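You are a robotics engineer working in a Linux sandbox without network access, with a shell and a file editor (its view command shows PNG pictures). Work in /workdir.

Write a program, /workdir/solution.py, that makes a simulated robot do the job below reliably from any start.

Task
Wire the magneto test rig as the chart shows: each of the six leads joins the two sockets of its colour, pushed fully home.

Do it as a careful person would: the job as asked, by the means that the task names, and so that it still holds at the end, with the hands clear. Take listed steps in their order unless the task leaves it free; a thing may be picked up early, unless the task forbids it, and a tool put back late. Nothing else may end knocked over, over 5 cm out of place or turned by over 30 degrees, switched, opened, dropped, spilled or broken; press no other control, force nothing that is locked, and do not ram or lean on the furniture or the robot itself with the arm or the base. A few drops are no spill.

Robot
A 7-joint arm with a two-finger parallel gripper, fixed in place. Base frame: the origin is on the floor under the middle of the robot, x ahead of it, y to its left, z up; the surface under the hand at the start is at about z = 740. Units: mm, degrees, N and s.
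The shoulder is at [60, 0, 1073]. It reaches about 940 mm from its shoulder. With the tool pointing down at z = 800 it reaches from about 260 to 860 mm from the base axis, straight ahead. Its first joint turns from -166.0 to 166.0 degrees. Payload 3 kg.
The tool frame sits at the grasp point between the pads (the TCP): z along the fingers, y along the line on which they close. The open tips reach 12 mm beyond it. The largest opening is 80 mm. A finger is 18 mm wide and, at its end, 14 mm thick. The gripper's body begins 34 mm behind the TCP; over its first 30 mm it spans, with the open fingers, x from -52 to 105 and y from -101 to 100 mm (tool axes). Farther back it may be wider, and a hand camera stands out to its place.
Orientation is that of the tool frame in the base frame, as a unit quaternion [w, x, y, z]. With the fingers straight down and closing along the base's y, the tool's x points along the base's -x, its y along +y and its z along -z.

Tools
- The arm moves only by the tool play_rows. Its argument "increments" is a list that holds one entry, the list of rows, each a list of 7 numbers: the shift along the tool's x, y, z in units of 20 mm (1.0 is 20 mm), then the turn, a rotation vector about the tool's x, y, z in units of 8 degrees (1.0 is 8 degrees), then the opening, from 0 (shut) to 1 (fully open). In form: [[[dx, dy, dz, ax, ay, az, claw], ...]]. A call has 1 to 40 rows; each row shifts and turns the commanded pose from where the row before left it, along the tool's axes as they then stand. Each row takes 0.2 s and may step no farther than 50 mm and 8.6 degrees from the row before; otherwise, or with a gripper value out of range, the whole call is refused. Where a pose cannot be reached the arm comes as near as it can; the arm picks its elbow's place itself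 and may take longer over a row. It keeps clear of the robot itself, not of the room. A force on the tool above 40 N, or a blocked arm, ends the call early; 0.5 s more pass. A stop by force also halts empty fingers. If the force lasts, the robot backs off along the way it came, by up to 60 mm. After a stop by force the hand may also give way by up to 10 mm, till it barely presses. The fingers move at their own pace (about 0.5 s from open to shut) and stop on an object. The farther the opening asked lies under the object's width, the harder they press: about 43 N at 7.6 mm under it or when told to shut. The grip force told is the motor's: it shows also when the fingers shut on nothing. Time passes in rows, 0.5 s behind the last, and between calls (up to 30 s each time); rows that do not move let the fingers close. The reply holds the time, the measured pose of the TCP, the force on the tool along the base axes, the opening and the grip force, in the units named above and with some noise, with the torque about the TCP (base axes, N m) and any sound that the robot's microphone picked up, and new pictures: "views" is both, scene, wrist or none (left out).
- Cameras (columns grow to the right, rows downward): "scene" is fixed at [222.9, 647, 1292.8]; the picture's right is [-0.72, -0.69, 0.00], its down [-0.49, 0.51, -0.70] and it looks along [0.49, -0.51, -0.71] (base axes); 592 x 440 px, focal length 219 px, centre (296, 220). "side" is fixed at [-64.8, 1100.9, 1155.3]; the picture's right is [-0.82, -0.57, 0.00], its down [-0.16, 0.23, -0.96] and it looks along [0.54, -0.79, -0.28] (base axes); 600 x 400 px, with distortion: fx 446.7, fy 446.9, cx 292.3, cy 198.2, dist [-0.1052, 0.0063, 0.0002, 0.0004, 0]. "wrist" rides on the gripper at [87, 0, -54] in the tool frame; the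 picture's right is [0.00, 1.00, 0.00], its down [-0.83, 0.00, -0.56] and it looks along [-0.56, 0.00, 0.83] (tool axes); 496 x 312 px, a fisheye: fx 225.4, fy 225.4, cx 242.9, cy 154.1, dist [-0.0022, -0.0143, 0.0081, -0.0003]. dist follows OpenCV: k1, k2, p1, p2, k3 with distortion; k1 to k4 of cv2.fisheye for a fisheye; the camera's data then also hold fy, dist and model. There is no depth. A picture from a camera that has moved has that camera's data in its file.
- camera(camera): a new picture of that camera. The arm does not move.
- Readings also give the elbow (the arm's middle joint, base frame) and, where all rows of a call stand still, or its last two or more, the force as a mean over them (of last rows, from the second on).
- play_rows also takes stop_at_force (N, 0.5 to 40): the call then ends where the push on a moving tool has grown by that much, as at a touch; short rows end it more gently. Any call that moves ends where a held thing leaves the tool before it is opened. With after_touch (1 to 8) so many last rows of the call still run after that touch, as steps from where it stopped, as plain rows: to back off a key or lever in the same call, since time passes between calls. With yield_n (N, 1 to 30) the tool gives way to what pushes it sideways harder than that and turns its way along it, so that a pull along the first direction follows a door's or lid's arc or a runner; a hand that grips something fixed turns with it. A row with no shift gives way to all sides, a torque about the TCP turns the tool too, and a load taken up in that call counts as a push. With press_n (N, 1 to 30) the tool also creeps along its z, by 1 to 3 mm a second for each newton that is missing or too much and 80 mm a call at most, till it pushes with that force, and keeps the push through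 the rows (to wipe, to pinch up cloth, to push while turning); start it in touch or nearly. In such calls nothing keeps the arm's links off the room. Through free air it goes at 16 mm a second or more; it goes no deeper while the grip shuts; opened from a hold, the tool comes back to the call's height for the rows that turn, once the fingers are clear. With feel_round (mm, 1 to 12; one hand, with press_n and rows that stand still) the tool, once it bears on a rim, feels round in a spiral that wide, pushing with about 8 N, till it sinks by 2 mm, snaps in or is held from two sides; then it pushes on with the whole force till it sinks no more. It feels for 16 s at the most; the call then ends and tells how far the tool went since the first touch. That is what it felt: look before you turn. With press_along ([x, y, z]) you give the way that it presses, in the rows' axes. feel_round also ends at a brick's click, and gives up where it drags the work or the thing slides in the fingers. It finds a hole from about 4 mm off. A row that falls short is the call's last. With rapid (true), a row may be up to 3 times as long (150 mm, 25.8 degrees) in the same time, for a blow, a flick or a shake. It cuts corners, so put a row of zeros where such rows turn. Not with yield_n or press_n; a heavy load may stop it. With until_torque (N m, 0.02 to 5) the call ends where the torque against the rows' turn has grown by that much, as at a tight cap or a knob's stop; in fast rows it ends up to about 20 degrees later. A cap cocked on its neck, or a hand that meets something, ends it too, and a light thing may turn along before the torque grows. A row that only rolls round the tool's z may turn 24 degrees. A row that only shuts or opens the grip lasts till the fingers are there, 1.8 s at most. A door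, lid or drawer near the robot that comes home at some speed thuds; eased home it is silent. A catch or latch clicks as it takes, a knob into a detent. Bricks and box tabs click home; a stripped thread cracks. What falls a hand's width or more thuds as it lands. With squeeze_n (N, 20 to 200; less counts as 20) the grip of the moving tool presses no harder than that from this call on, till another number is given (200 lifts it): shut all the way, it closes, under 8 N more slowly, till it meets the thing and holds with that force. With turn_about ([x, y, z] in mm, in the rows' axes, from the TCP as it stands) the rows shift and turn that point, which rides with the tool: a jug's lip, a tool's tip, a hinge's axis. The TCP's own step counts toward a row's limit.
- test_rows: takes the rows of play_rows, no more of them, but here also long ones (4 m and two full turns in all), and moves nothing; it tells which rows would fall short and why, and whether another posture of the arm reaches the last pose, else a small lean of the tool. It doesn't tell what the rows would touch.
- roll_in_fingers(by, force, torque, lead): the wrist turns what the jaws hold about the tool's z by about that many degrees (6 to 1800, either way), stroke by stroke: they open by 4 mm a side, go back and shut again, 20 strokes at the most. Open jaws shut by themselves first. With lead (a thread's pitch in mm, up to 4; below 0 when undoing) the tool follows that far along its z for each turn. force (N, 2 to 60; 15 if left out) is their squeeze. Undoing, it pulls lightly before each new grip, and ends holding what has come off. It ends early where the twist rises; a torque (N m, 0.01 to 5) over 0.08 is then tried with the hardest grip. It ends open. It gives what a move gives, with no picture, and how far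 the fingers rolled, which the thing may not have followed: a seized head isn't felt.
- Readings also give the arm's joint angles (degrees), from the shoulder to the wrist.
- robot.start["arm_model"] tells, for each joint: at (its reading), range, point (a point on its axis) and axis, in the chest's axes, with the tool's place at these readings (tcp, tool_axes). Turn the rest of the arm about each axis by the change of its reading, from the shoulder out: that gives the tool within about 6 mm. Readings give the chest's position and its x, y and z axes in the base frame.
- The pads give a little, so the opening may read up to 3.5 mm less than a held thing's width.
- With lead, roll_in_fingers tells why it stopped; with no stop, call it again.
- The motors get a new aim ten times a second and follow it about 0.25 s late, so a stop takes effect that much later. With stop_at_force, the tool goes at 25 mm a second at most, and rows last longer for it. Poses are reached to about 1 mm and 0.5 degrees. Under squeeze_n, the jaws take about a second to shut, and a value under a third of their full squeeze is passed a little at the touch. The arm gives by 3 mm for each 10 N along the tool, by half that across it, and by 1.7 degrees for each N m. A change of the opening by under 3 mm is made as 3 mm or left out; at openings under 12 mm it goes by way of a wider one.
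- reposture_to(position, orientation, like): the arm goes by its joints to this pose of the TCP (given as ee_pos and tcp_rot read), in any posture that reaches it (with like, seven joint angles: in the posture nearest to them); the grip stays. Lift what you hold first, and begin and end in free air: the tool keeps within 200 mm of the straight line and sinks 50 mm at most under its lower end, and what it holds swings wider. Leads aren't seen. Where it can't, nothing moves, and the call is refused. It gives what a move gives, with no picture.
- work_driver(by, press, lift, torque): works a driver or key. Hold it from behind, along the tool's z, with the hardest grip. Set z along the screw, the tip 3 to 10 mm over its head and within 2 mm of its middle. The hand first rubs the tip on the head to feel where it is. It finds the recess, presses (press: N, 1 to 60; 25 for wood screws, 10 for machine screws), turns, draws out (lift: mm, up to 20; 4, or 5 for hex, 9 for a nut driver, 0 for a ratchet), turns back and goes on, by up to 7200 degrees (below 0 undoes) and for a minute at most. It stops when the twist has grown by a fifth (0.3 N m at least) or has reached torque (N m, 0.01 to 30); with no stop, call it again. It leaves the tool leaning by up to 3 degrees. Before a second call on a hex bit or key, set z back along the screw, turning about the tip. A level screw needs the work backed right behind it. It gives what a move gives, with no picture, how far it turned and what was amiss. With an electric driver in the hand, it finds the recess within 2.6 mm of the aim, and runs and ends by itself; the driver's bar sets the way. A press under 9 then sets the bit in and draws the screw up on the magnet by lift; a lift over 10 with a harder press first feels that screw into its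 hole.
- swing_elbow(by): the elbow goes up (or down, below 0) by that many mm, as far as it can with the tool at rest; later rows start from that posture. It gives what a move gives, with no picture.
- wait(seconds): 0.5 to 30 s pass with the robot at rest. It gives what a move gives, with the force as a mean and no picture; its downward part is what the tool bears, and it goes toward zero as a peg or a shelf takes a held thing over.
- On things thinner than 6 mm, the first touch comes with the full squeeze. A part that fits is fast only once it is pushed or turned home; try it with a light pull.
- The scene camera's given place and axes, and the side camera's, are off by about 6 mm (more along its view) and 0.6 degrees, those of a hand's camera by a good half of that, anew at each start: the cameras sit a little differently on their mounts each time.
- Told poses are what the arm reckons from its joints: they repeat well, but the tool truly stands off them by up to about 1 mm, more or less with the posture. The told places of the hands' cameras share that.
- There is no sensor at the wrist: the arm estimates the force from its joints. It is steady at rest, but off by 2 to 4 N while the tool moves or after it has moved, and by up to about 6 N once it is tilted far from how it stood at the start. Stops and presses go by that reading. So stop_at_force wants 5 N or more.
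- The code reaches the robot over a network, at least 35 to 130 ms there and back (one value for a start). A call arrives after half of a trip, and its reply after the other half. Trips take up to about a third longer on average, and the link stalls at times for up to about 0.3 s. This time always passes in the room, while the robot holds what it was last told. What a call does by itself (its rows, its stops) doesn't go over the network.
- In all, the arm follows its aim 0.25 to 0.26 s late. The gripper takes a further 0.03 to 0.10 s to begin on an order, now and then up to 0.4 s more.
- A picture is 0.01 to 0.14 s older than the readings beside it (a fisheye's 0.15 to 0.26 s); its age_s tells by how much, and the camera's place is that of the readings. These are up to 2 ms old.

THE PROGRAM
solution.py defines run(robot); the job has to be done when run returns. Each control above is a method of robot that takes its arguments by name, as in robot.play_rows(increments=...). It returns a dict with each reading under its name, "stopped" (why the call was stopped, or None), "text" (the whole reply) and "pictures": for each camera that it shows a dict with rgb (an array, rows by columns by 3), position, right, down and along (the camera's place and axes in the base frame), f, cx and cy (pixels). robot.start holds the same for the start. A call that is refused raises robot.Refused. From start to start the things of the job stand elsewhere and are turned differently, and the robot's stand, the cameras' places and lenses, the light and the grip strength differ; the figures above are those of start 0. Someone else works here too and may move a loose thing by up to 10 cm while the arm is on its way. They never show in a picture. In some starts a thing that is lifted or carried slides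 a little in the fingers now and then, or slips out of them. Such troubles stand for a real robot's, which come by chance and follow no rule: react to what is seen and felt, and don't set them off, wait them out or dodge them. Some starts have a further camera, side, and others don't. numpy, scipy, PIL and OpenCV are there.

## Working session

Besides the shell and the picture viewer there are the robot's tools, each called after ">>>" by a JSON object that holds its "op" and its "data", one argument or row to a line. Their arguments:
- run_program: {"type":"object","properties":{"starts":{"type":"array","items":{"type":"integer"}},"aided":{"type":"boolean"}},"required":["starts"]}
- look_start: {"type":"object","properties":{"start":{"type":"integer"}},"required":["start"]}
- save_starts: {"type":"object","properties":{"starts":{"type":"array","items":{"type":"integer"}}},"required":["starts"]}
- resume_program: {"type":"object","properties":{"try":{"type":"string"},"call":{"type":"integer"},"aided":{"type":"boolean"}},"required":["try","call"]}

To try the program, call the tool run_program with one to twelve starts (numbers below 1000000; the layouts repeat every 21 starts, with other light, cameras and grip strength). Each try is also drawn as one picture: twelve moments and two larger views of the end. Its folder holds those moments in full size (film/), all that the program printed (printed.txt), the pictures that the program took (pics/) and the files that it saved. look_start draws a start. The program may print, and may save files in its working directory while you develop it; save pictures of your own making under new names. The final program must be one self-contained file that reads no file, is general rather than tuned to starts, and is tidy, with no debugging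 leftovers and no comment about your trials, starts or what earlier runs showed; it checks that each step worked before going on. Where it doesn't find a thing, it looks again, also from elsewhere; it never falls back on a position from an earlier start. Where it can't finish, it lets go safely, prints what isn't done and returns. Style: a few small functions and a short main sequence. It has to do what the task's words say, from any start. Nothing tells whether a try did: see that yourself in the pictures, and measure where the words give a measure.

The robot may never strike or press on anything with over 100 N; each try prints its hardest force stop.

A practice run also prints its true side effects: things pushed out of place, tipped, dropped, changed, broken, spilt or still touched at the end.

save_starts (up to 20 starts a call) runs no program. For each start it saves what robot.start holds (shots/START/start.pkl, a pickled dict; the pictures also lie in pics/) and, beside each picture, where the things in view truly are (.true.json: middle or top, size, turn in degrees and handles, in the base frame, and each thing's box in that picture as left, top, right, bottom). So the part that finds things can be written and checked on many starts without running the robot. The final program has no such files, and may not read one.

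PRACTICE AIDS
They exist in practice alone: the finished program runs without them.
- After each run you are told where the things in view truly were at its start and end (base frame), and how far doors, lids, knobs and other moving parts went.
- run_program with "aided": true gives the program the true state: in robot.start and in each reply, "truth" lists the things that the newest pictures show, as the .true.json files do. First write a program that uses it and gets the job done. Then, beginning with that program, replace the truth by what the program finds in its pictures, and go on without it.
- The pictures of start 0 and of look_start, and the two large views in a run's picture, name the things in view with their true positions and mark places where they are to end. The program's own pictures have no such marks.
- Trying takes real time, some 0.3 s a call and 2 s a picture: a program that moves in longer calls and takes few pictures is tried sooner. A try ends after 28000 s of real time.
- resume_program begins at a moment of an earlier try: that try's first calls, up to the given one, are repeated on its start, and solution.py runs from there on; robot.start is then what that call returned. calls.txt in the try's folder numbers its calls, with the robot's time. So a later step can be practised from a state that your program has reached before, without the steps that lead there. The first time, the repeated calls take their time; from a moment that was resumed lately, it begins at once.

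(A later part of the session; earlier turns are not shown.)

```bash
cd /workdir && cat src/c_see.py src/d_act.py
```

```text
# ---------------------------------------------------------------- seeing the leads

BENCH = (-303, -2, -545, 515)
CHROMA = {'red': .85, 'orange': 1.15, 'yellow': 1.1, 'green': .5, 'blue': .75}


@dataclass(eq=False)
class Plug:
    colour: str
    place: np.ndarray
    yaw: float
    score: float


def hand_hides(view, points):
    """Which of the points lie outside the picture or behind the open hand."""
    u, v = np.moveaxis(view.pixels(points) - view.centre, -1, 0)
    fingers = (v > 52) & (np.abs(u) > 70) & (np.abs(u) < 108 + .8 * (v - 52))
    return fingers | (v > 105) | (v < -150) | (np.hypot(u, v) > 235)


def body_kernel(yaw):
    """Gives 1 on the body of a plug that lies along yaw, and less on anything thinner or wider."""
    cells = np.moveaxis(np.mgrid[-22:23, -22:23], 0, -1)
    along, across = np.abs(cells @ heading(yaw)), np.abs(cells @ heading(yaw + 90))
    body = (13.5 - along).clip(0, 1) * (6.5 - across).clip(0, 1)
    rim = ((18.5 - along).clip(0, 1) * (11.5 - across).clip(0, 1) * (across > 4)
           * (1 - (14.5 - along).clip(0, 1) * (8 - across).clip(0, 1)))
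    return body / body.sum() - .5 * rim / rim.sum()


BODY_KERNELS = {yaw: body_kernel(yaw) for yaw in range(0, 180, 4)}


def colour_amounts(ratio):
    """How much of each colour there is in a picture that has been divided by the colour of the table."""
    hue, chroma = cv2.cvtColor(ratio, cv2.COLOR_RGB2HSV)[..., 0], np.ptp(ratio, axis=-1)
    off = np.abs([wrapped(hue - value) for value in HUES.values()])
    amounts = {name: ((chroma - .1) / (CHROMA[name] - .1)).clip(0, 1) * (off[i] <= off.min(0).clip(0, 30))
               for i, name in enumerate(HUES)}
    return {**amounts, 'white': ((ratio.min(-1) - 1.08) / .45).clip(0, 1) * (chroma < .35)}


class Survey:
    """A part of the bench seen from above, a millimetre to a cell, with how much of each colour lies there."""

    def __init__(self, views, limits=BENCH):
        self.corner = np.array(limits[::2])
        x, y = np.mgrid[limits[0]:limits[1], limits[2]:limits[3]]
        points = np.stack([x, y, np.full(x.shape, PLUG_Z)], -1)
        rgb, best = np.zeros(points.shape, np.float32), np.full(x.shape, np.inf)
        for view in views:
            cost = np.linalg.norm(points - view.place, axis=-1) ** 2 / view.place[2] + 1e4 * hand_hides(view, points)
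            rgb[cost < best] = view.colours(points)[cost < best]
            best = np.minimum(best, cost)
        rgb[best > 1e4] = np.median(rgb[best < 1e4], 0)
        ratio = rgb / cv2.resize(ndimage.median_filter(rgb[::4, ::4], size=(15, 15, 1)), x.shape[::-1])
        self.ratio = ratio
        self.amount = colour_amounts(ratio)

    def at(self, colour, places):
        return ndimage.map_coordinates(self.amount[colour], np.moveaxis(places - self.corner, -1, 0), order=1)

    def far_edge(self, plug, yaw):
        """The middle of the edge at which a plug's body ends towards yaw."""
        along, across = np.meshgrid(np.arange(0, 24, .25), [-4.5, -3.5, 3.5, 4.5])
        profile = self.at(plug.colour, plug.place + along[..., None] * heading(yaw)
                          + across[..., None] * heading(yaw + 90)).mean(0)
        return plug.place + along[0, np.argmax(profile < .5 * profile[:24].mean())] * heading(yaw)

    def tail(self, colour, place, yaw):
        """How well a cord is seen to leave a plug at place towards yaw."""
        return sum(weight * max(self.at(colour, place + 13 * heading(yaw) + reach * heading(yaw + fan * reach).T))
                   for fan in [np.linspace(-1.5, 1.5, 15)] for reach, weight in ((4, 2), (12, 1), (20, 1), (28, 1)))

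    def plugs(self, colour):
        """The plugs of a colour, the clearest first."""
        amount = np.pad(self.amount[colour], 40)
        thick = cv2.GaussianBlur(amount, (0, 0), 4)
        found = []
        for row, column in np.argwhere((thick == cv2.dilate(thick, np.ones((15, 15)))) & (thick > .45)):
            patch = amount[row - 34:row + 35, column - 34:column + 35]
            scores = np.array([cv2.matchTemplate(patch, np.float32(kernel), cv2.TM_CCORR)
                               for kernel in BODY_KERNELS.values()])
            turn, *cell = np.unravel_index(scores.argmax(), scores.shape)
            place, yaw = self.corner + (row - 52., column - 52.) + cell, list(BODY_KERNELS)[turn]
            yaw = min(yaw, yaw - 180, key=lambda way: self.tail(colour, place, way))
            found.append(Plug(colour, place, yaw, scores.max()))
        found.sort(key=lambda plug: -plug.score)
        return [plug for i, plug in enumerate(found) if plug.score > .6
                and all(np.linalg.norm(plug.place - better.place) > 14 for better in found[:i])]

    def cord(self, colour, start, end):
        """The course of a cord between two places, and the length of it that other colours cover."""
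        own = self.amount[colour][::2, ::2]
        others = np.max([amount for name, amount in self.amount.items() if name != colour], 0)[::2, ::2]
        cost = 1 / (.02 + own + .15 * others).ravel()
        cells = np.arange(own.size).reshape(own.shape)
        pairs = [(cells[1:], cells[:-1], 1), (cells[:, 1:], cells[:, :-1], 1),
                 (cells[1:, 1:], cells[:-1, :-1], 1.41), (cells[1:, :-1], cells[:-1, 1:], 1.41)]
        a, b, length = (np.concatenate([np.broadcast_to(pair[i], pair[0].shape).ravel() for pair in pairs])
                        for i in range(3))
        graph = sparse.csr_matrix((length * (cost[a] + cost[b]), (a, b)), shape=(own.size, own.size))
        first, last = (np.ravel_multi_index(((place - self.corner) / 2).astype(int), own.shape, mode='clip')
                       for place in (start, end))
        before = dijkstra(graph, directed=False, indices=last, return_predecessors=True)[1]
        path = [first]
        while path[-1] != last:
            path.append(before[path[-1]])
        covered = 2 * (others - own).clip(0).flat[path].sum()
        return self.corner + 2. * np.transpose(np.unravel_index(path, own.shape)), covered


def plug_end(view, socket):
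    """How far the plug in a socket stands out to the end of its body, or None if the socket is empty."""
    out = np.arange(10, 46, .25)
    x, y = np.meshgrid(socket[0] - out, socket[1] + np.array([-4.5, 4.5, -15, 15]))
    value = view.colours(np.stack([x, y, np.full(x.shape, socket[2] - 5.5)], -1)).max(-1)
    near = (out > 17) & (out < 23)
    level, ground = np.median(value[:2, near]), np.median(value[2:, near])
    if level < 1.35 * ground:
        return None
    ended = (value[:2] < (level + ground) / 2).any(0) & (out > 22)
    return out[ended.argmax()] if ended.any() else out[-1]


def strays(view, colour):
    """Where the picture shows leads of other colours just behind the fingertips."""
    u, v = view.centre.astype(int)
    ratio = view.rgb[v - 5:v + 60, u - 50:u + 50].clip(1)
    ratio = ratio / np.median(ratio, (0, 1))
    amounts = colour_amounts(ratio)
    return np.max([amounts[name] for name in COLOURS if name != colour], 0) > .35


# ---------------------------------------------------------------- handling the leads

PIN, BODY = 16, 26
SAFE_Z, LOOK_Z, HANG_Z = 165, 95, 375
RAKE_PITCH = 28


def hand_outline():
    """Points on the hand, its camera and the wrist, in tool axes, with the fingers a little open."""
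    parts = [((-9, 9), (-28, 28), (12, -9)), ((-10, 10), (-40, 40), (-22,)),
             ((-20, 20), np.linspace(-101, 101, 19), (-34,)), ((-32, 32), np.linspace(-101, 101, 9), (-65, -110)),
             ((-52,), (-17, 0, 17), (-47, -82)), ((78, 99, 111), (-15, 15), (-52, -85)),
             ((-45, 0, 45), (-45, 0, 45), (-130, -170))]
    return np.array([point for part in parts for point in itertools.product(*part)], float)


HAND = hand_outline()


def hand_clear(pose, plugged):
    """Whether the hand keeps off the rig, the plugs in the given sockets and what lies beside the bench."""
    x, y, z = (pose[:3] + HAND @ tool_axes(pose).T).T
    hit = (np.abs(y) < 395) & ((x > -3) & (z < 81.5) | (x > 36) & (z < 156)) | (y < BENCH[2] - 15) & (z < 50)
    for socket in plugged:
        hit |= (x > -45) & (np.abs(y - socket[1]) < 13) & (z < 55)
    return not hit.any()


def raised(pose, z):
    return np.array([*pose[:2], z, *pose[3:]])


def low_pose(place, clearance, yaw, pitch, roll=0):
    """The pose over a place with the fingertips that far above the table."""
    pose = np.array([*place, 0, yaw, pitch, roll], float)
    return raised(pose, clearance - (HAND[:8] @ tool_axes(pose)[2]).min())


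def grip_pose(place, clearance, yaw, pitch, roll):
    """The pose that takes a plug lying at a place just behind the middle of its body."""
    pose = low_pose(place, clearance, yaw, pitch, roll)
    along = tool_axes(pose)[:, 2]
    pose[:2] += along[:2] * (pose[2] - PLUG_Z) / along[2] - 3 * heading(yaw)
    return pose


def tip_in_hand(pose, place):
    """The tip, in tool axes, of a plug that was taken at a pose while it lay at a place."""
    along = (place - pose[:2]) @ heading(pose[3]) + BODY / 2 + PIN
    return np.array([*along * heading(pose[3]), PLUG_Z - pose[2]]) @ tool_axes(pose) * (1, 0, 1)


def tip_pose(tip, place, pitch, roll):
    """The pose that holds a plug's tip at a place, facing the rig."""
    pose = np.array([*place, 0, pitch, roll])
    pose[:3] -= tool_axes(pose) @ tip
    return pose


def tip_place(arm, tip):
    return arm.pose[:3] + tool_axes(arm.pose) @ tip


def way_over(arm, pose):
    """The poses that lead up, across and to a safe height over a pose."""
    return [raised(arm.pose, max(arm.pose[2], SAFE_Z)), raised(pose, max(pose[2], SAFE_Z))]


def set_opening(arm, opening):
    arm.opening = opening
    arm.play(arm.rest(3))


def settle(arm, pose):
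    """Goes to a pose and trims what is left of the error."""
    for _ in range(3):
        arm.go(pose)
        if np.linalg.norm((arm.pose - pose)[:3]) < .8:
            return


def lower(arm, pose):
    """Goes down to a pose near the table, and tells whether nothing was in the way."""
    arm.go(raised(pose, pose[2] + 16))
    return arm.move(pose, step=4, stop_at_force=9)


def survey_bench(arm):
    views = []
    if abs(arm.reading['joint angles'][2]) > 25:
        arm.move(raised(arm.pose, 280))
        arm.unwind(np.array([-150, np.clip(arm.pose[1], -200, 100), 280, 0, 0, 0]))
    for y in np.array([390, 130, -130, -390]) * (1 if arm.pose[1] > 0 else -1):
        poses = (np.array([x, y * share, 210, 0, -20, roll * np.sign(y)]) for x, share, roll in
                 ((-137, 1, 0), (-137, 1, 15), (-137, .85, 20), (-160, .7, 25), (-160, .55, 25)))
        pose = next((pose for pose in poses if arm.can_go(*way_over(arm, pose))), None)
        if pose is not None:
            arm.opening = 1.0
            arm.go(*way_over(arm, pose))
            views.append(arm.look())
    if not views:
        raise Trouble('the bench could not be looked over')
    return Survey(views)


def look_closely(arm, plug):
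    """The place of a plug's body, and the yaw along it that is nearest to the hand's."""
    x, y = plug.place.astype(int)
    view = arm.look()
    survey = Survey([view], (max(x - 60, BENCH[0]), min(x + 60, BENCH[1]), y - 60, y + 60))
    for seen in survey.plugs(plug.colour):
        turn = wrapped(2 * (seen.yaw - plug.yaw)) / 2
        if np.linalg.norm(seen.place - plug.place) < 15 and abs(turn) < 25:
            yaw = arm.yaw + wrapped(2 * (seen.yaw - arm.yaw)) / 2
            edge = survey.far_edge(seen, yaw)
            edge += (view.place[:2] - edge) @ heading(yaw) * heading(yaw) * 6 / view.place[2]
            return edge - BODY / 2 * heading(yaw), turn
    raise Trouble(f'the {plug.colour} plug is no longer where it was')


def caught_another(arm, colour):
    """Lifts the held plug, and tells whether a lead of another colour moves along with it."""
    pose, masks = arm.pose, []
    for shift, z in ((0, 60), (20, 100)):
        arm.go(raised(pose, z) - (shift, 0, 0, 0, 0, 0), step=20)
        masks.append(strays(arm.look(), colour))
    return ndimage.binary_erosion(masks[0] & masks[1], iterations=2).sum() > 25


def pick(arm, grip):
    """Takes a plug. Returns the place of its tip in tool axes."""
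    arm.go(*way_over(arm, grip.pose), raised(grip.pose, LOOK_Z))
    place, turn = look_closely(arm, grip.plug)
    pose = grip_pose(place, grip.clearance, grip.pose[3] + np.clip(turn, -5, 5), *grip.pose[4:])
    arm.opening = .33
    if not lower(arm, pose) and arm.pose[2] > pose[2] + 4:
        raise Trouble(f'something lies beside the {grip.plug.colour} plug')
    set_opening(arm, 0.0)
    if not 9.5 < arm.gap < 13:
        set_opening(arm, .33)
        raise Trouble(f'the {grip.plug.colour} plug was not gripped well')
    pose = arm.pose
    if grip.cluttered and caught_another(arm, grip.plug.colour):
        set_down(arm, pose)
        raise Trouble(f'another lead came up with the {grip.plug.colour} plug')
    return tip_in_hand(pose, place)


def holds_plug(arm):
    return arm.opening == 0 and arm.gap > 6


def push(arm, socket, tip, pitch, roll, force):
    """Pushes the held plug straight on. Tells whether it is in the socket, and whether it snapped home."""
    arm.move(tip_pose(tip, socket + (PIN + 9, 0, 0), pitch, roll), step=2, stop_at_force=force)
    snapped = 'snap' in str(arm.reading.get('heard'))
    return snapped or tip_place(arm, tip)[0] > socket[0] + 6, snapped


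def push_home(arm, socket, tip, pitch, roll):
    """Pushes the held plug into a socket, feeling for the hole if need be, and lets go."""
    settle(arm, tip_pose(tip, socket - (7, 0, 0), pitch, roll))
    aim = socket
    for _ in range(3):
        inside, snapped = push(arm, aim, tip, pitch, roll, 27)
        if inside:
            if not snapped:
                push(arm, aim, tip, pitch, roll, 36)
            set_opening(arm, .3)
            arm.go(raised(arm.pose, 100))
            return
        arm.go(tip_pose(tip, aim - (6, 0, 0), pitch, roll), step=4)
        arm.play(arm.rest(3), press_n=20, feel_round=9, press_along=tool_axes(arm.pose)[0].tolist())
        if not holds_plug(arm):
            break
        aim = np.array([socket[0], *tip_place(arm, tip)[1:]])
    raise Trouble('the plug did not find its socket')


def look_at_socket(arm, socket):
    """A view from behind of the plug in a socket."""
    side = np.sign(socket[1] - arm.shoulder[1])
    poses = (np.array([-55, socket[1] - side * back, 130, 0, 10, side * roll])
             for back, roll in ((0, 0), (25, 10), (50, 20), (80, 25)))
    pose = next((pose for pose in poses if arm.can_go(pose)), None)
    if pose is None:
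        raise Trouble('a socket could not be looked at')
    arm.opening = 1.0
    arm.go(raised(arm.pose, max(arm.pose[2], 130)), pose)
    return arm.look()


def set_down(arm, pose):
    """Puts the held plug on the table and lets go."""
    arm.go(raised(pose, 70), step=25)
    lower(arm, pose)
    set_opening(arm, .3)
    arm.go(raised(arm.pose, SAFE_Z))


def rake(arm, start, end):
    """Draws a cord away from the rig with the shut fingers."""
    arm.opening = 0.0
    arm.go(*way_over(arm, start))
    if not lower(arm, start):
        arm.go(raised(arm.pose, arm.pose[2] + 1.5))
    arm.go(raised(end, arm.pose[2]), step=10)
    arm.go(arm.pose + (10, 0, 12, 0, 0, 0), raised(end, SAFE_Z))
```

```bash
cd /workdir && cat src/e_plan.py src/z_log.py; cat tr.sh res.py show.py dev.py
```

```text
# ---------------------------------------------------------------- choosing what to do

LEAD_SPAN = 310


@dataclass(eq=False)
class Lead:
    """A lead that is not yet wired: its loose plugs, its empty sockets and the course of its cord."""
    colour: str
    plugs: list
    sockets: list
    anchor: np.ndarray
    cord: np.ndarray
    covered: float


@dataclass(eq=False)
class Grip:
    plug: Plug
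    pose: np.ndarray
    clearance: float
    cluttered: bool
    backwards: bool
    cost: float


class Job:
    """The sockets, which of them hold their plugs, and what the last survey showed."""

    def __init__(self, arm, sockets):
        self.arm, self.sockets = arm, sockets
        self.filled = {colour: [False, False] for colour in COLOURS}
        self.home = {colour: [False, False] for colour in COLOURS}
        self.tries = dict.fromkeys(COLOURS, 0)
        self.survey, self.leads, self.plugs = None, [], []
        self.chance = np.random.default_rng(0)

    def plugged(self, colours=COLOURS, filled=True):
        return [socket for colour in colours for socket, state in zip(self.sockets[colour], self.filled[colour])
                if state == filled]

    def look(self):
        self.survey, self.leads = survey_bench(self.arm), []
        for colour in COLOURS:
            empty, anchor = self.plugged([colour], False), next(iter(self.plugged([colour])), None)
            plugs = self.survey.plugs(colour)[:len(empty)]
            if plugs:
                end = plugs[-1].place if anchor is None else anchor[:2]
                self.leads.append(Lead(colour, plugs, empty, anchor, *self.survey.cord(colour, plugs[0].place, end)))
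        self.plugs = [plug for lead in self.leads for plug in lead.plugs]


def crowding(job, place, but, radius):
    """How far the plugs other than those in but reach into a circle."""
    return sum(max(0, radius - np.linalg.norm(plug.place - place)) for plug in job.plugs if plug not in but)


def strain(arm, place, yaw):
    """Grows as a pose nears the limits of the arm's reach and of its wrist."""
    spoke = place[:2] - arm.shoulder
    radius, turn = np.linalg.norm(spoke), yaw - bearing(spoke)
    return max(0, 320 - radius, radius - 720) / 4 + max(0, -100 - turn, turn - 190) / 2


def under_fingers(job, plug, yaw):
    """How much of cords, and of other plugs, lies where the fingers come down."""
    along, across = np.meshgrid(np.arange(-14, 11, 2), [*range(-29, -9, 2), *range(11, 31, 2)])
    places = (plug.place + along[..., None] * heading(yaw) + across[..., None] * heading(yaw + 90)).reshape(-1, 2)
    cords = (np.max([job.survey.at(colour, places) for colour in COLOURS], 0) > .35).sum()
    plugs = sum(((np.abs((places - other.place) @ heading(other.yaw) - 3) < 22)
                 & (np.abs((places - other.place) @ heading(other.yaw + 90)) < 6)).sum()
                for other in job.plugs if other is not plug)
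    return cords, plugs


def grips(job, lead, plugged):
    """The ways to take one of a lead's plugs with the hand clear, the best first."""
    found = []
    for plug, skew in itertools.product(lead.plugs, (0, 15, -15)):
        cords, plugs = under_fingers(job, plug, plug.yaw + skew)
        clearance = 1.5 if cords < 3 else 4.5 if job.tries[lead.colour] % 2 else 7
        for half_turns, pitch in itertools.product(range(-2, 4), (10, 20, 28, 0, -15)):
            yaw = plug.yaw + skew + 180 * half_turns
            cost = (strain(job.arm, plug.place, yaw) + abs(skew) / 2 + abs(pitch - 10) / 3
                    + min(cords, 20) / 2 + 3 * min(plugs, 20) + 10 * job.tries[lead.colour] * job.chance.random())
            for roll in (0, -5 * np.sign(heading(yaw)[1])):
                pose = grip_pose(plug.place, clearance, yaw, pitch, roll)
                if strain(job.arm, plug.place, yaw) < 40 and all(hand_clear(raised(pose, z), plugged)
                                                                 for z in (pose[2], LOOK_Z)):
                    found.append(Grip(plug, pose, clearance, cords > 0, half_turns % 2 == 1, cost + abs(roll)))
                    break
    return sorted(found, key=lambda grip: grip.cost)


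def way_down(arm, pose):
    return [*way_over(arm, pose), pose]


def socket_roll(job, socket, tip, pitch):
    """The least roll with which the hand reaches a socket, or None."""
    side = np.sign(socket[1] - job.arm.shoulder[1])
    others = [other for other in job.plugged() if other is not socket]
    for roll in side * np.array([0, 6, 12, 16, 20]):
        if (hand_clear(tip_pose(tip, socket + (PIN, 0, 0), pitch, roll), others)
                and job.arm.can_go(*way_down(job.arm, tip_pose(tip, socket + (PIN + 8, 5 * side, 0), pitch, roll)))):
            return roll
    return None


def clutter(job, lead, spot, radius):
    """The share of the bench round a spot that other leads cover."""
    around = spot + np.mgrid[-radius:radius + 1:3, -radius:radius + 1:3].reshape(2, -1).T
    return sum(job.survey.at(colour, around).mean() for colour in COLOURS if colour != lead.colour)


def carries(job, lead, grip, goal, side):
    """Ways to bring a gripped plug over a goal, as (cost, poses), with the cord lifted off the other leads.

    A loose lead is laid out so that its second plug lands in the open, best to the given side.
    """
    arrival, lifted = raised(goal, 80), raised(grip.pose, 100)
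    if lead.anchor is not None:
        top = (lifted + arrival) / 2
        top[:3] = -115, (top[1] + lead.anchor[1]) / 2, 215
        return [(0, [lifted, top, raised(arrival, 110) - (40, 0, 0, 0, 0, 0), arrival])]
    middle = np.minimum(np.mean([plug.place for plug in lead.plugs], 0), (-150, 300))
    ways = []
    for slant in (-50, -60, -70, 50, 60, 70):
        along, yaw = heading(slant), goal[3] + slant / 2
        landing = goal[:2] - LEAD_SPAN * along
        poses = [lifted, np.array([*middle, HANG_Z, (grip.pose[3] + yaw) / 2, goal[4], 0])]
        poses += [np.array([*landing + 60 * heading(yaw - goal[3]) + run * along, z, yaw, goal[4], 0])
                  for run, z in ((0, HANG_Z), (10, 300), (110, 235), (195, 145))]
        spot = landing + 35 * along
        cost = (strain(job.arm, spot, 45 + bearing(spot - job.arm.shoulder)) + 150 * clutter(job, lead, spot, 45)
                + abs(abs(slant) - 60) / 2 + 40 * (slant * side > 0) + 5 * (slant > 0)
                + max(0, abs(spot[1]) - 420) + max(0, spot[0] + 150))
        if landing[0] > BENCH[0] + 35:
            ways.append((cost, poses + [arrival]))
    return sorted(ways, key=lambda way: way[0])


def push_again(job, socket, end):
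    """Takes hold of a plug that stands out too far from its socket, and pushes it in."""
    arm = job.arm
    for pitch in (10, 20, 28):
        tip = tip_in_hand(grip_pose(np.zeros(2), 1.5, 0, pitch, 0), np.zeros(2))
        roll = socket_roll(job, socket, tip, pitch)
        if roll is not None:
            pose = tip_pose(tip, socket + (BODY + PIN - min(end, BODY + 12), 0, 0), pitch, roll)
            arm.opening = .33
            arm.go(*way_over(arm, pose))
            lower(arm, pose)
            set_opening(arm, 0.0)
            if holds_plug(arm):
                push(arm, socket, tip, pitch, roll, 36)
            set_opening(arm, .3)
            arm.go(raised(arm.pose, 100))
            return


def check_socket(job, colour, socket):
    """Looks whether a socket holds its plug, and sees that the plug is fully home."""
    index = [own is socket for own in job.sockets[colour]].index(True)
    for tries_left in (2, 1, 0):
        end = plug_end(look_at_socket(job.arm, socket), socket)
        job.filled[colour][index] = end is not None
        job.home[colour][index] = end is not None and end < BODY + 2.5
        if end is None or job.home[colour][index] or not tries_left:
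            return
        push_again(job, socket, end)


def plug_in(job, lead):
    """Takes one of a lead's plugs to a socket, if there is a way to do so with one grip."""
    arm, rolls, plans = job.arm, {}, []
    far = [socket for socket in lead.sockets if np.linalg.norm(socket[:2] - arm.shoulder) > 790]
    middle = np.mean(job.sockets[lead.colour], 0)[1]
    for grip in [grip for grip in grips(job, lead, job.plugged()) if not grip.backwards and grip.pose[4] >= 0][:30]:
        tip, pitch = tip_in_hand(grip.pose, grip.plug.place), grip.pose[4]
        for socket in far[-1:] or lead.sockets:
            if (socket[1], pitch) not in rolls:
                rolls[socket[1], pitch] = socket_roll(job, socket, tip, pitch)
            roll = rolls[socket[1], pitch]
            if roll is not None:
                goal, home = (tip_pose(tip, socket + (x, 0, 0), pitch, roll) for x in (-15, PIN + 5))
                plans += [(grip.cost + abs(roll) / 2 + cost, grip, socket, roll, way, [goal, home, raised(home, 100)])
                          for cost, way in carries(job, lead, grip, goal, np.sign(middle - socket[1]))]
    barred = set()
    for _, grip, socket, roll, way, finish in sorted(plans, key=lambda plan: plan[0])[:120]:
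        if grip in barred or not arm.can_go(*way_down(arm, grip.pose)):
            barred.add(grip)
        elif arm.can_go(*way_down(arm, grip.pose), *way, *finish):
            tip = pick(arm, grip)
            arm.go(*way, step=25)
            push_home(arm, socket, tip, grip.pose[4], roll)
            check_socket(job, lead.colour, socket)
            return True
    return False


def open_spots(job, lead):
    """Places in front of a lead's sockets where a plug can be put down, the emptiest first."""
    y = lead.sockets[0][1]
    spots = [np.array([x, y + shift]) for x in (-130, -160, -190) for shift in range(-120, 121, 30)]

    def cost(spot):
        return 400 * clutter(job, lead, spot, 33) + strain(job.arm, spot, 0) + abs(spot[1] - y) / 30

    return sorted((spot for spot in spots if lead.anchor is None or np.linalg.norm(spot - lead.anchor[:2]) < 210),
                  key=cost)


def shift_plug(job, lead):
    """Puts one of a lead's plugs down in the open, facing the rig, if it can be gripped at all."""
    arm = job.arm
    for grip in grips(job, lead, job.plugged())[:40]:
        if not arm.can_go(*way_down(arm, grip.pose)):
            continue
        for spot in open_spots(job, lead)[:3]:
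            goal = np.array([*spot, grip.pose[2], 180 * grip.backwards, *grip.pose[4:]])
            for _, way in carries(job, lead, grip, goal, 0)[:3]:
                if hand_clear(goal, job.plugged()) and arm.can_go(*way_down(arm, grip.pose), *way, goal):
                    pick(arm, grip)
                    arm.go(*way, step=25)
                    set_down(arm, goal)
                    return True
    return False


def strokes(job, lead):
    """The ways to rake a lead out from the rig near one of its plugs, as (cost, start, end)."""
    found = []
    for plug, cord in zip(lead.plugs, (lead.cord, lead.cord[::-1])):
        run = np.cumsum(np.linalg.norm(np.diff(cord, axis=0, prepend=cord[:1]), axis=1))
        for length, (x, y) in zip(run[::4], cord[::4]):
            edge = cord[np.linalg.norm(cord - (x, y), axis=1) < 18, 0].max()
            start = low_pose((min(edge + 14, -17.5), y), 1.2, 0, RAKE_PITCH)
            end = low_pose((min(x - 60, -160), y), 1.2, 0, RAKE_PITCH)
            foot = start[:2] + np.mgrid[-5:6:2, -15:16:3].reshape(2, -1).T
            cost = (abs(length - 55) / 3 + 4 * max(0, edge + 12 - start[0]) + strain(job.arm, plug.place, 0)
                    + sum(job.survey.at(colour, foot).sum() for colour in COLOURS)
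                    + sum(crowding(job, (at, (y + plug.place[1]) / 2), lead.plugs, 55) for at in (-60, -100, -140)) / 5
                    + 10 * job.tries[lead.colour] * job.chance.random())
            if length > 30 and hand_clear(start, job.plugged()):
                found.append((cost, start, end))
    return sorted(found, key=lambda stroke: stroke[0])


def rake_out(job, lead):
    for _, start, end in strokes(job, lead)[:25]:
        if job.arm.can_go(*way_down(job.arm, start), end):
            rake(job.arm, start, end)
            return True
    return False


def is_penned(job, lead):
    """Whether a lead lies too near the rig for a good grip once the sockets there are filled."""
    others = [socket for colour in COLOURS if colour != lead.colour for socket in job.sockets[colour]]
    return not any(strain(job.arm, grip.pose, grip.pose[3]) < 12 for grip in grips(job, lead, others))


def next_step(job):
    """Does the most pressing thing: finish a lead, rake one out from the rig, or begin the topmost."""
    def urgency(lead):
        stage = 0 if lead.anchor is not None else 1 if lead in penned else 2
        nearness = lead.cord[:, 0].mean()
        return stage + job.tries[lead.colour] // 3, nearness if stage == 1 else 40 * min(lead.covered, 5) - nearness

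    penned = [lead for lead in job.leads if lead.anchor is None and is_penned(job, lead)]
    lead = min(job.leads, key=urgency)
    job.tries[lead.colour] += 1
    for action in (rake_out, plug_in, shift_plug) if lead in penned else (plug_in, shift_plug, rake_out):
        if action(job, lead):
            if len(job.plugged([lead.colour], False)) < len(lead.sockets):
                job.tries[lead.colour] = 0
            return
    raise Trouble(f'the {lead.colour} lead cannot be got at')


def check_all(job):
    """Looks at every socket once more, and tells whether all plugs are home."""
    for colour, socket in sorted(((colour, socket) for colour in COLOURS for socket in job.sockets[colour]),
                                 key=lambda pair: pair[1][1] * -np.sign(job.arm.pose[1])):
        check_socket(job, colour, socket)
    return all(all(pair) for pair in job.home.values())


def let_go(arm):
    """Puts down what the hand holds, away from the rig, and lifts the hand."""
    pose = arm.pose
    if holds_plug(arm):
        pose[0] = np.clip(pose[0], -220, -130)
        arm.move(raised(pose, max(pose[2], 70)), raised(pose, 35), step=20)
        arm.move(low_pose(pose[:2], 3, *pose[3:]), step=4, stop_at_force=9)
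    set_opening(arm, .33)
    arm.move(raised(arm.pose, max(arm.pose[2], SAFE_Z)))


def run(robot):
    arm = Arm(robot)
    try:
        face_rig(arm)
        job = Job(arm, measure_sockets(arm))
    except Trouble as trouble:
        print(f'No lead is wired: {trouble}.')
        return
    for _ in range(40):
        try:
            job.look()
            if job.leads:
                next_step(job)
            elif check_all(job):
                break
        except Trouble as trouble:
            print(f'Trying again: {trouble}.')
            let_go(arm)
    missing = [colour for colour in COLOURS if not all(job.home[colour])]
    print(f"Not wired: {', '.join(missing)}." if missing else 'All six leads are wired.')


import pickle as _pk
_LOG=[]; _OUT=open('trace.txt','w')
def _say(*a): print(*a,file=_OUT,flush=True)
_N=[0]
def _f(v): return '['+' '.join(f'{x:.0f}' for x in v)+']'
def _wrap(name,before=None,after=None,owner=None):
    g=getattr(owner,name) if owner else globals()[name]
    def h(*a,**k):
        if before: before(*a,**k)
        try: r=g(*a,**k)
        except Trouble as t:
            if not getattr(t,'said',0): _say('  !!',name,t); t.said=1
            raise
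        if after: after(r,*a,**k)
        return r
    if owner: setattr(owner,name,h)
    else: globals()[name]=h
_ARM=[]
def _keep(tag,**k): _LOG.append(dict(tag=tag,**k))
_VIEWS=[]
_wrap('look',after=lambda r,a:_VIEWS.append((r.picture,r.place,r.axes,a.pose)),owner=Arm)
def _cg(r,a,*p): _N[0]+=1
_wrap('can_go',after=_cg,owner=Arm)
def _played(r,a,rows,**k):
    h=a.reading.get('heard')
    if h or not r or 'press_n' in k:
        _say('    play',_f(a.pose),'heard',h,'|',str(a.reading['stopped'])[:70],'gap',a.gap,'F',_f(a.reading['contact_force']),'q',_f(a.reading['joint angles']),'t',round(a.reading['clock']))
_wrap('play',after=_played,owner=Arm)
def _looked(r,job):
    n=len([l for l in _LOG if l['tag']=='survey'])
    _keep('survey',views=_VIEWS[-4:],filled={c:list(v) for c,v in job.filled.items()},truth=job.arm.reading.get('truth'))
    _say(f"S{n} t={job.arm.reading['clock']:.0f} tests={_N[0]}",' '.join(l.colour[0]+''.join(f'({p.place[0]:.0f},{p.place[1]:.0f},{p.yaw})' for p in l.plugs)+(f'c{l.covered:.0f}' if l.covered>1 else '') for l in job.leads)); _N[0]=0
_wrap('look',after=_looked,owner=Job)
def _cal(r,a):
    _keep('cal',S=r,origin=a.origin,axes=a.axes,mount=a.mount,views=list(_VIEWS)); _say('cal',a.origin.round(1),a.mount.round(2),len(_VIEWS),'views')
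_wrap('measure_sockets',after=_cal)
_wrap('pick',before=lambda a,g:_say('  pick',g.plug.colour,_f(g.pose),'clr',g.clearance,'back' if g.backwards else '',f'cost {g.cost:.0f}'),
      after=lambda r,a,g:(_say('    tip',r.round(1),'gap',a.gap,'q',_f(a.reading['joint angles'])),_keep('held',colour=g.plug.colour,tip=r,views=[(a.look(),_VIEWS[-1])[1]])))
_wrap('look_closely',before=lambda a,p:None,after=lambda r,a,p:_keep('close',views=_VIEWS[-1:],plug=vars(p),r=r))
def _prepush(a,s,tip,p,r):
    _say('  push',_f(s),f'pitch {p:.0f} roll {r:.0f}'); _keep('prepush',tip=tip,views=[(a.look(),_VIEWS[-1])[1]])
_wrap('push_home',before=_prepush)
_wrap('rake',before=lambda a,s,e:_say('  rake',_f(s),_f(e)))
_wrap('set_down',before=lambda a,p:_say('  set_down',_f(p)))
_wrap('next_step')
_wrap('plug_end',after=lambda r,v,s:(_say('    end',_f(s[1:2]),r),_keep('end',socket=s,r=r,views=_VIEWS[-1:])))
_wrap('caught_another',after=lambda r,a,c:(_say('    caught',r),_keep('caught',colour=c,r=r,views=_VIEWS[-2:])))
_wrap('unwind',before=lambda a,p:_say('  unwind from',_f(a.reading['joint angles'])),after=lambda r,a,p:_say('     to',_f(a.reading['joint angles']),a.reading['stopped']),owner=Arm)
_wrap('push_again',before=lambda j,s,e:_say('  push_again',_f(s),e))
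_wrap('check_all')
_wrap('survey_bench')
_run=run
def run(robot):
    try: _run(robot)
    finally: _pk.dump(_LOG,open('log.pkl','wb'))
sed -e 's/stopped in row [0-9]*: //' -e 's/the commanded pose is now the measured one//' -e 's/(the readings.*| */|/' -e 's/the hand did not get to its goal//' -e 's/heard None | //' -e 's/the force on the tool passed its limit/LIMIT/' -e 's/ (the readings[^ ]* [a-z ]*)*//' runs/$1/trace.txt | cut -c1-${2:-190}
# python3 res.py RUN SURVEYINDEX  -> src/z_res.py : skips the calibration, for resume_program
import pickle,sys,numpy as np
LL=pickle.load(open(f'runs/{sys.argv[1]}/log.pkl','rb')); c=LL[0]
F=[l for l in LL if l['tag']=='survey'][int(sys.argv[2])]['filled']
S={k:[np.round(p,2).tolist() for p in v] for k,v in c['S'].items()}
open('src/z_res.py','w').write(f'''

def face_rig(arm):
    arm.origin,arm.axes,arm.mount=np.array({c['origin'].tolist()}),np.array({c['axes'].tolist()}),np.array({c['mount'].tolist()})
    arm.yaw=arm.pose[3]
def measure_sockets(arm): return {{k:[np.array(p) for p in v] for k,v in {S}.items()}}
_init=Job.__init__
def _i(s,*a): _init(s,*a); s.filled={F}
Job.__init__=_i
''')
from dev import *
exec(load('a_core b_rig c_see'))
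d=sys.argv[1]; L=[l for l in pickle.load(open(f'runs/{d}/log.pkl','rb')) if l['tag']=='survey']
idx=[int(a) for a in sys.argv[2:]] or range(len(L))
ims=[]
for i in idx:
    c=Survey([View(*v[:3]) for v in L[i]['views']])
    ims.append(draw(c,[p for n in COLOURS for p in c.plugs(n)],scale=.6 if len(idx)>6 else .9,text=f'S{i}'))
cv2.imwrite('v/a.png',tile(ims,3 if len(idx)>6 else 2))
import pickle,sys,json,glob,os
from tile import tile
def load(parts='a_core b_rig'):
    return ''.join(open(f'/workdir/src/{p}.py').read() for p in parts.split())
def picfile(f):
    import cv2,numpy as np
    d=json.load(open(f[:-4]+'.json')); d['rgb']=cv2.imread(f)[...,::-1].copy(); return d
def draw(c,plugs=(),cords=(),scale=1.5,text=''):
    import cv2,numpy as np
    im=cv2.resize((c.ratio*110).clip(0,255).astype(np.uint8)[::-1,::-1,::-1],None,fx=scale,fy=scale)
    H,W=c.ratio.shape[:2]
    px=lambda p:(int((W-.5-(p[1]-c.corner[1]))*scale),int((H-.5-(p[0]-c.corner[0]))*scale))
    for k in cords:
        for p in k[::3]: cv2.circle(im,px(p),0,(0,0,0))
    for p in plugs:
        h=np.array([np.cos(np.radians(p.yaw)),np.sin(np.radians(p.yaw))])
        cv2.line(im,px(p.place),px(p.place+30*h),(255,0,255)); cv2.circle(im,px(p.place),2,(0,0,0),-1)
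        cv2.putText(im,f'{p.score:.2f}',px(p.place+(10,10)),0,.4,(255,255,0))
    cv2.putText(im,text,(4,14),0,.5,(0,255,255))
    return im
```

```bash
cd /workdir && sh tr.sh 014_start0 170 | tail -n +1 | head -150
```

```text
cal [575.7 320.3 740.5] [-0.63 -1.88 -2.98 -0.29  0.32 -0.1 ] 9 views
  unwind from [130 31 -125 146 6 57 21]
     to [-12 -29 30 152 18 55 4] None
S0 t=49 tests=14 r(-209,259,76)(-279,-53,-104) o(-50,96,-92)(-32,418,84) y(-190,-452,-84)(-229,-132,96) g(-154,-270,-76)(-196,44,88)c6 b(-73,-7,-72)(-162,300,104) w(-118,
  rake [-37 143 16 0 28 0] [-160 143 16 0 28 0]
S1 t=74 tests=6 r(-210,258,76)(-279,-53,-104) o(-45,388,56)(-150,98,-80) y(-190,-452,-84)(-229,-132,96) g(-154,-270,-76)(-196,44,88)c8 b(-162,295,88)(-92,0,-44) w(-118,-3
  pick orange [-151 104 20 -80 10 0] clr 7  cost 26
    caught False
    tip [-31.3  -0.   20.4] gap 10.7 q [106 39 -53 122 34 46 111]
  push [0 345 45] pitch 10 roll 6
    play [-18 343 59 -0 9 6] heard snap | the force on the tool changed by as much as was ask gap 10.7 F [-5 -3 0] q [68 78 -35 43 34 56 46] t 104
    end [345] 25.25
  unwind from [71 62 -37 38 25 80 50]
     to [49 5 -0 121 -0 55 49] None
S2 t=126 tests=12 r(-210,258,76)(-279,-54,-104) o(-182,119,-92) y(-190,-452,-84)(-229,-132,96) g(-154,-270,-76)(-196,43,88)c6 b(-163,295,84)(-92,-2,-44)c19 w(-118,-353,-7
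  pick orange [-180 124 18 253 10 0] clr 4.5  cost 28
    caught False
    tip [-31.4  -0.   17.6] gap 11.0 q [58 24 -3 121 -3 44 -196]
  push [-0 252 45] pitch 10 roll 0
    play [-31 252 57 -0 10 -0] the force on the tool changed by as much as was ask gap 11.0 F [-1 -1 1] q [80 63 -40 78 37 47 35] t 158
    play [-24 251 57 -0 9 -0] it sank and bears again, or is held from two sides;  gap 11.0 F [-2 -1 -0] q [78 64 -39 75 36 48 36] t 163
    play [-24 251 57 -0 10 -0] the force on the tool changed by as much as was aske gap 11.0 F [-5 -3 0] q [78 63 -38 76 36 48 36] t 165
    play [-18 251 56 -0 9 -0] heard snap | None gap 11.0 F [-26 -11 3] q [77 64 -38 74 35 48 35] t 167
  !! push_home  (it fell short)
  unwind from [79 48 -45 70 27 67 37]
     to [49 4 0 121 -0 55 49] None
S3 t=189 tests=11 r(-210,258,76)(-279,-54,-104) y(-190,-452,-84)(-229,-133,96) g(-154,-270,-76)(-196,43,88)c4 b(-91,-4,-44)(-163,296,84) w(-119,-352,-72)(-171,-39,88)c8
  pick blue [-94 -1 15 -44 10 0] clr 1.5  cost 2
    tip [-31.9  -0.   14.8] gap 11.0 q [44 32 -6 128 -20 20 105]
  push [-0 26 45] pitch 10 roll 0
    play [-17 26 54 0 10 -0] heard snap | None gap 11.0 F [-19 -6 4] q [29 34 5 118 -23 21 54] t 215
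  !! push_home  (it fell short)
S4 t=233 tests=14 r(-210,258,76)(-279,-53,-104)c3 y(-191,-452,-84)(-229,-132,96) g(-155,-270,-76)(-196,43,88)c6 b(-228,240,124) w(-119,-352,-72)(-170,-38,88)c3
  pick yellow [-229 -135 14 96 0 0] clr 1.5  cost 4
    tip [-31.9  -0.    7.9] gap 11.0 q [31 19 -1 162 -9 -1 -56]
  push [-0 -200 45] pitch 0 roll 0
    play [-18 -201 52 0 -1 -0] the force on the tool changed by as much as was ask gap 11.0 F [3 -2 -4] q [-24 30 33 131 -36 28 38] t 261
    play [-17 -200 52 -0 -0 -0] heard snap | None gap 11.0 F [-23 -6 -0] q [-23 30 33 131 -36 27 39] t 264
  !! push_home  (it fell short)
  unwind from [-37 -3 50 129 3 52 12]
     to [-12 -29 31 152 17 55 5] None
S5 t=284 tests=14 r(-210,258,80)(-279,-54,-104)c3 y(-205,26,108) g(-154,-271,-76)(-190,44,88)c23 b(-228,241,124) w(-118,-353,-72)(-170,-39,88)c10
  pick yellow [-202 18 21 108 20 0] clr 7  cost 78
    caught False
    tip [-29.4   0.   28.7] gap 10.7 q [-27 28 62 151 -29 11 -49]
    play [-205 23 271 65 20 -0] heard thud | the held thing left the tool; the commanded pose is  gap 0.0 F [-1 0 -1] q [-87 24 131 152 -24 27 -2] t 302
  !! next_step  (the held thing left the tool; )
  unwind from [-88 25 132 152 -25 29 -1]
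     to [33 -4 10 132 1 53 42] None
S6 t=322 tests=14 r(-210,258,76)(-279,-53,-104)c5 y(-19,-214,-104) g(-154,-271,-76)(-193,44,92)c8 b(-228,240,124) w(-119,-352,-76)(-170,-38,88)c4
  !! next_step the yellow lead cannot be got at
S7 t=336 tests=5 r(-210,258,76)(-279,-53,-104)c3 y(-19,-214,-104) g(-154,-270,-76)(-193,44,92)c6 b(-228,240,124) w(-119,-352,-72)(-170,-38,88)c4
  !! next_step the yellow lead cannot be got at
S8 t=350 tests=5 r(-210,258,76)(-279,-54,-104)c5 y(-19,-214,-104) g(-155,-270,-76)(-192,44,92)c8 b(-228,240,124) w(-119,-352,-72)(-170,-39,88)c7
  !! next_step the yellow lead cannot be got at
S9 t=364 tests=5 r(-210,258,76)(-279,-54,-104)c6 y(-19,-214,-104) g(-154,-270,-76)(-193,44,92)c7 b(-228,240,124) w(-118,-353,-72)(-170,-38,88)c4
  !! next_step the yellow lead cannot be got at
S10 t=377 tests=5 r(-210,258,76)(-279,-53,-104)c3 y(-19,-214,-104) g(-154,-271,-76)(-192,44,92)c6 b(-228,240,124) w(-119,-352,-72)(-170,-38,88)c8
  pick blue [-225 235 20 124 10 0] clr 7  cost 71
    play [-226 237 25 124 10 0] the force on the tool changed by as much as was aske gap 26.1 F [0 -1 2] q [42 42 19 111 -8 25 -61] t 388
  !! pick something lies beside the blue plug
  unwind from [33 16 29 109 2 53 -64]
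     to [39 5 10 121 -1 54 50] None
S11 t=408 tests=14 r(-209,258,76)(-279,-53,-104)c3 y(-19,-214,-104) g(-154,-271,-76)(-192,44,92)c6 b(-228,240,124) w(-118,-353,-72)(-170,-38,88)c3
  pick blue [-225 236 18 124 10 0] clr 4.5  cost 74
    play [-226 238 25 124 10 0] the force on the tool changed by as much as was aske gap 26.1 F [-0 0 0] q [43 42 18 111 -6 24 -62] t 419
  !! pick something lies beside the blue plug
S12 t=437 tests=14 r(-209,258,76)(-279,-54,-104)c4 y(-19,-214,-104) g(-154,-271,-76)(-193,44,92)c8 b(-228,240,124) w(-118,-353,-72)(-170,-38,88)c8
  pick white [-121 -349 15 -57 10 0] clr 1.5  cost 9
    tip [-31.4  -0.   15.3] gap 11.0 q [15 24 -24 153 -46 -2 97]
  push [0 -345 45] pitch 10 roll -0
    play [-19 -346 54 -0 9 0] heard snap | the force on the tool changed by as much as was ask gap 11.0 F [-2 -1 -1] q [-7 22 3 142 -3 6 -1] t 463
    end [-345] 25.0
S13 t=478 tests=15 r(-209,258,76)(-279,-54,-104)c5 y(-19,-214,-104) g(-220,-179,-144)(-216,50,148) b(-227,240,124) w(-124,-139,56)
  pick white [-126 -141 16 56 0 0] clr 4.5  cost 16
    caught False
    tip [-32.1  -0.   11.6] gap 11.0 q [-1 6 25 154 -8 20 -24]
  push [-0 -252 45] pitch 0 roll 0
    play [-15 -252 56 -0 -1 0] heard snap | None gap 11.0 F [-23 -3 8] q [-10 24 16 134 -16 23 19] t 502
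  !! push_home  (it fell short)
S14 t=518 tests=11 r(-210,258,80)(-279,-54,-104)c6 y(-9,-208,-96) g(-216,50,148)(-220,-179,-144) b(-228,241,124)
  pick green [-216 -176 15 216 10 0] clr 1.5  cost 2
    tip [-31.6  -0.   15. ] gap 11.0 q [-48 39 58 153 -72 40 -140]
  push [-0 -148 45] pitch 10 roll 0
    play [-18 -149 54 -0 9 -0] heard snap | the force on the tool changed by as much as was ask gap 11.0 F [-3 -0 -2] q [-123 -31 149 133 43 16 -10] t 552
    end [-148] 23.5
  unwind from [-95 21 117 139 -32 46 45]
     to [-2 -24 27 149 13 54 15] None
S15 t=574 tests=15 r(-210,258,80)(-279,-53,-104)c5 y(-9,-208,-96) g(-195,80,108) b(-228,241,124)
  pick green [-194 76 15 108 10 0] clr 1.5  cost 5
    tip [-30.8   0.   14.7] gap 11.0 q [13 36 29 134 -36 13 -36]
  push [0 -78 45] pitch 10 roll 0
    play [-17 -79 53 -0 10 -0] heard snap | the force on the tool changed by as much as was ask gap 11.0 F [-2 -0 -0] q [-6 33 29 127 -53 23 66] t 597
    end [-78] 24.5
  unwind from [-22 -8 50 135 2 41 27]
     to [24 -15 9 143 3 52 32] None
S16 t=617 tests=11 r(-209,258,80)(-279,-54,-104)c6 y(-9,-208,-96) b(-227,240,124)(-18,-228,-20)c236
  pick red [-278 -49 15 256 10 0] clr 1.5  cost 9
    tip [-31.6   0.   14.8] gap 11.0 q [22 21 21 152 -39 21 -176]
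  push [0 78 45] pitch 10 roll 0
    play [-24 78 53 -0 9 -0] the force on the tool changed by as much as was ask gap 11.0 F [-4 -2 -0] q [7 44 33 109 -52 35 75] t 652
    play [-18 78 53 0 9 -0] heard snap | None gap 11.0 F [-26 -10 -0] q [7 44 33 108 -51 35 74] t 654
  !! push_home  (it fell short)
  unwind from [-4 22 48 108 -29 52 58]
     to [43 2 4 124 -0 54 48] None
S17 t=676 tests=13 r(-197,300,108) y(-9,-207,-96) b(-287,164,136)
  pick red [-196 296 15 108 10 0] clr 1.5  cost 6
    tip [-31.6  -0.   15.3] gap 11.0 q [49 51 14 95 -7 29 -45]
    play [-174 274 238 65 8 -1] LIMIT at 53 N (the gap 11.0 F [9 -9 -10] q [54 25 8 100 -5 46 -3] t 693
  !! next_step  (LIMIT at 53 N; )
S18 t=714 tests=13 r(-193,303,68) y(-9,-208,-96) b(-288,164,136)
  pick red [-195 299 15 68 10 0] clr 1.5  cost 1
    tip [-30.9   0.   14.4] gap 11.0 q [56 50 7 96 -10 25 1]
    play [-171 272 229 39 9 -2] LIMIT at 48 N (the gap 11.0 F [8 -10 -10] q [59 26 2 101 -8 46 27] t 731
  !! next_step  (LIMIT at 48 N; )
S19 t=752 tests=13 r(-197,306,64) y(-9,-208,-96) b(-288,164,136)
  !! next_step the yellow lead cannot be got at
S20 t=766 tests=5 r(-197,306,64) y(-9,-208,-96) b(-288,164,136)
  !! next_step the yellow lead cannot be got at
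S21 t=779 tests=5 r(-197,306,64) y(-9,-208,-96) b(-287,163,136)
  !! next_step the yellow lead cannot be got at
S22 t=793 tests=5 r(-197,306,64) y(-9,-208,-96) b(-287,164,136)
  pick red [-200 300 16 64 20 0] clr 1.5  cost 6
    tip [-30.    0.   22.3] gap 11.0 q [58 49 4 103 -12 8 8]
    play [-176 274 225 36 19 -2] LIMIT at 48 N (the gap 11.0 F [7 -10 -11] q [67 23 -6 108 -14 34 36] t 808
  !! next_step  (LIMIT at 48 N; )
S23 t=829 tests=13 r(-196,306,60) y(-9,-208,-96) b(-288,164,136)
  pick red [-201 301 16 45 20 0] clr 1.5  cost 11
    tip [-30.3  -0.   21.7] gap 11.0 q [63 49 -2 101 -23 12 40]
    play [-175 274 217 24 20 -3] LIMIT at 52 N (the gap 11.0 F [6 -10 -9] q [66 25 -4 106 -20 37 53] t 847
  !! next_step  (LIMIT at 52 N; )
S24 t=867 tests=13 r(-194,304,52) y(-9,-208,-96) b(-287,164,136)
  pick red [-198 301 15 37 10 0] clr 1.5  cost 12
    tip [-31.7   0.   15.1] gap 11.0 q [57 50 7 95 -20 28 42]
    play [-171 274 221 18 10 -3] LIMIT at 51 N (the gap 11.0 F [10 -10 -10] q [56 28 7 98 -15 50 53] t 883
  !! next_step  (LIMIT at 51 N; )
S25 t=904 tests=13 r(-190,307,52) y(-9,-208,-96) b(-287,164,136)
  pick blue [-284 161 15 136 10 0] clr 1.5  cost 0
    tip [-31.7  -0.   16. ] gap 11.0 q [47 33 15 130 7 16 -83]
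    play [-264 147 215 109 9 -0] LIMIT at 54 N (the gap 11.0 F [15 -5 -12] q [44 4 16 134 10 36 -56] t 920
  !! next_step  (LIMIT at 54 N; )
S26 t=944 tests=14 r(-189,308,52) y(-9,-208,-96) b(-254,169,84)
  pick blue [-255 160 16 84 28 0] clr 1.5  cost 16
    tip [-28.5   0.   28. ] gap 11.0 q [60 35 7 122 108 7 -130]
    play [-244 156 245 67 28 -1] heard thud, thud | LIMIT at 53 N (the gap 0.0 F [-3 -0 -1] q [74 -0 -13 144 12 9 -17] t 958
  !! next_step  (LIMIT at 53 N; )
S27 t=974 tests=14 r(-190,307,52) y(-9,-208,-96) b(-237,209,72)
  pick blue [-239 203 16 72 20 0] clr 1.5  cost 17
    tip [-30.1  -0.   22.3] gap 11.0 q [60 38 6 126 25 -4 -30]
    play [-216 187 223 59 18 -2] LIMIT at 51 N (the gap 11.0 F [12 -8 -12] q [80 9 -20 131 3 22 -2] t 990
```

```bash
cd /workdir && python3 show.py 014_start0 0 2 4 5 6 14 16 17 19 && ls runs/014_start0 runs/014_start0/film; cat start0/pics/000_scene.true.json 2>/dev/null | head -c 1500; ls start0 start0/pics shots/0
```

```text
runs/014_start0:
calls.txt
film
film.png
log.pkl
pics
printed.txt
solution.py
trace.txt

runs/014_start0/film:
00_0s.png
01_43s.png
02_94s.png
03_140s.png
04_199s.png
05_317s.png
06_443s.png
07_682s.png
08_801s.png
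09_941s.png
10_1157s.png
11_1321s.png
shots/0:
pics
start.pkl

start0:
pics

start0/pics:
000_scene.json
000_scene.png
000_side.json
000_side.png
000_wrist.json
000_wrist.png
```

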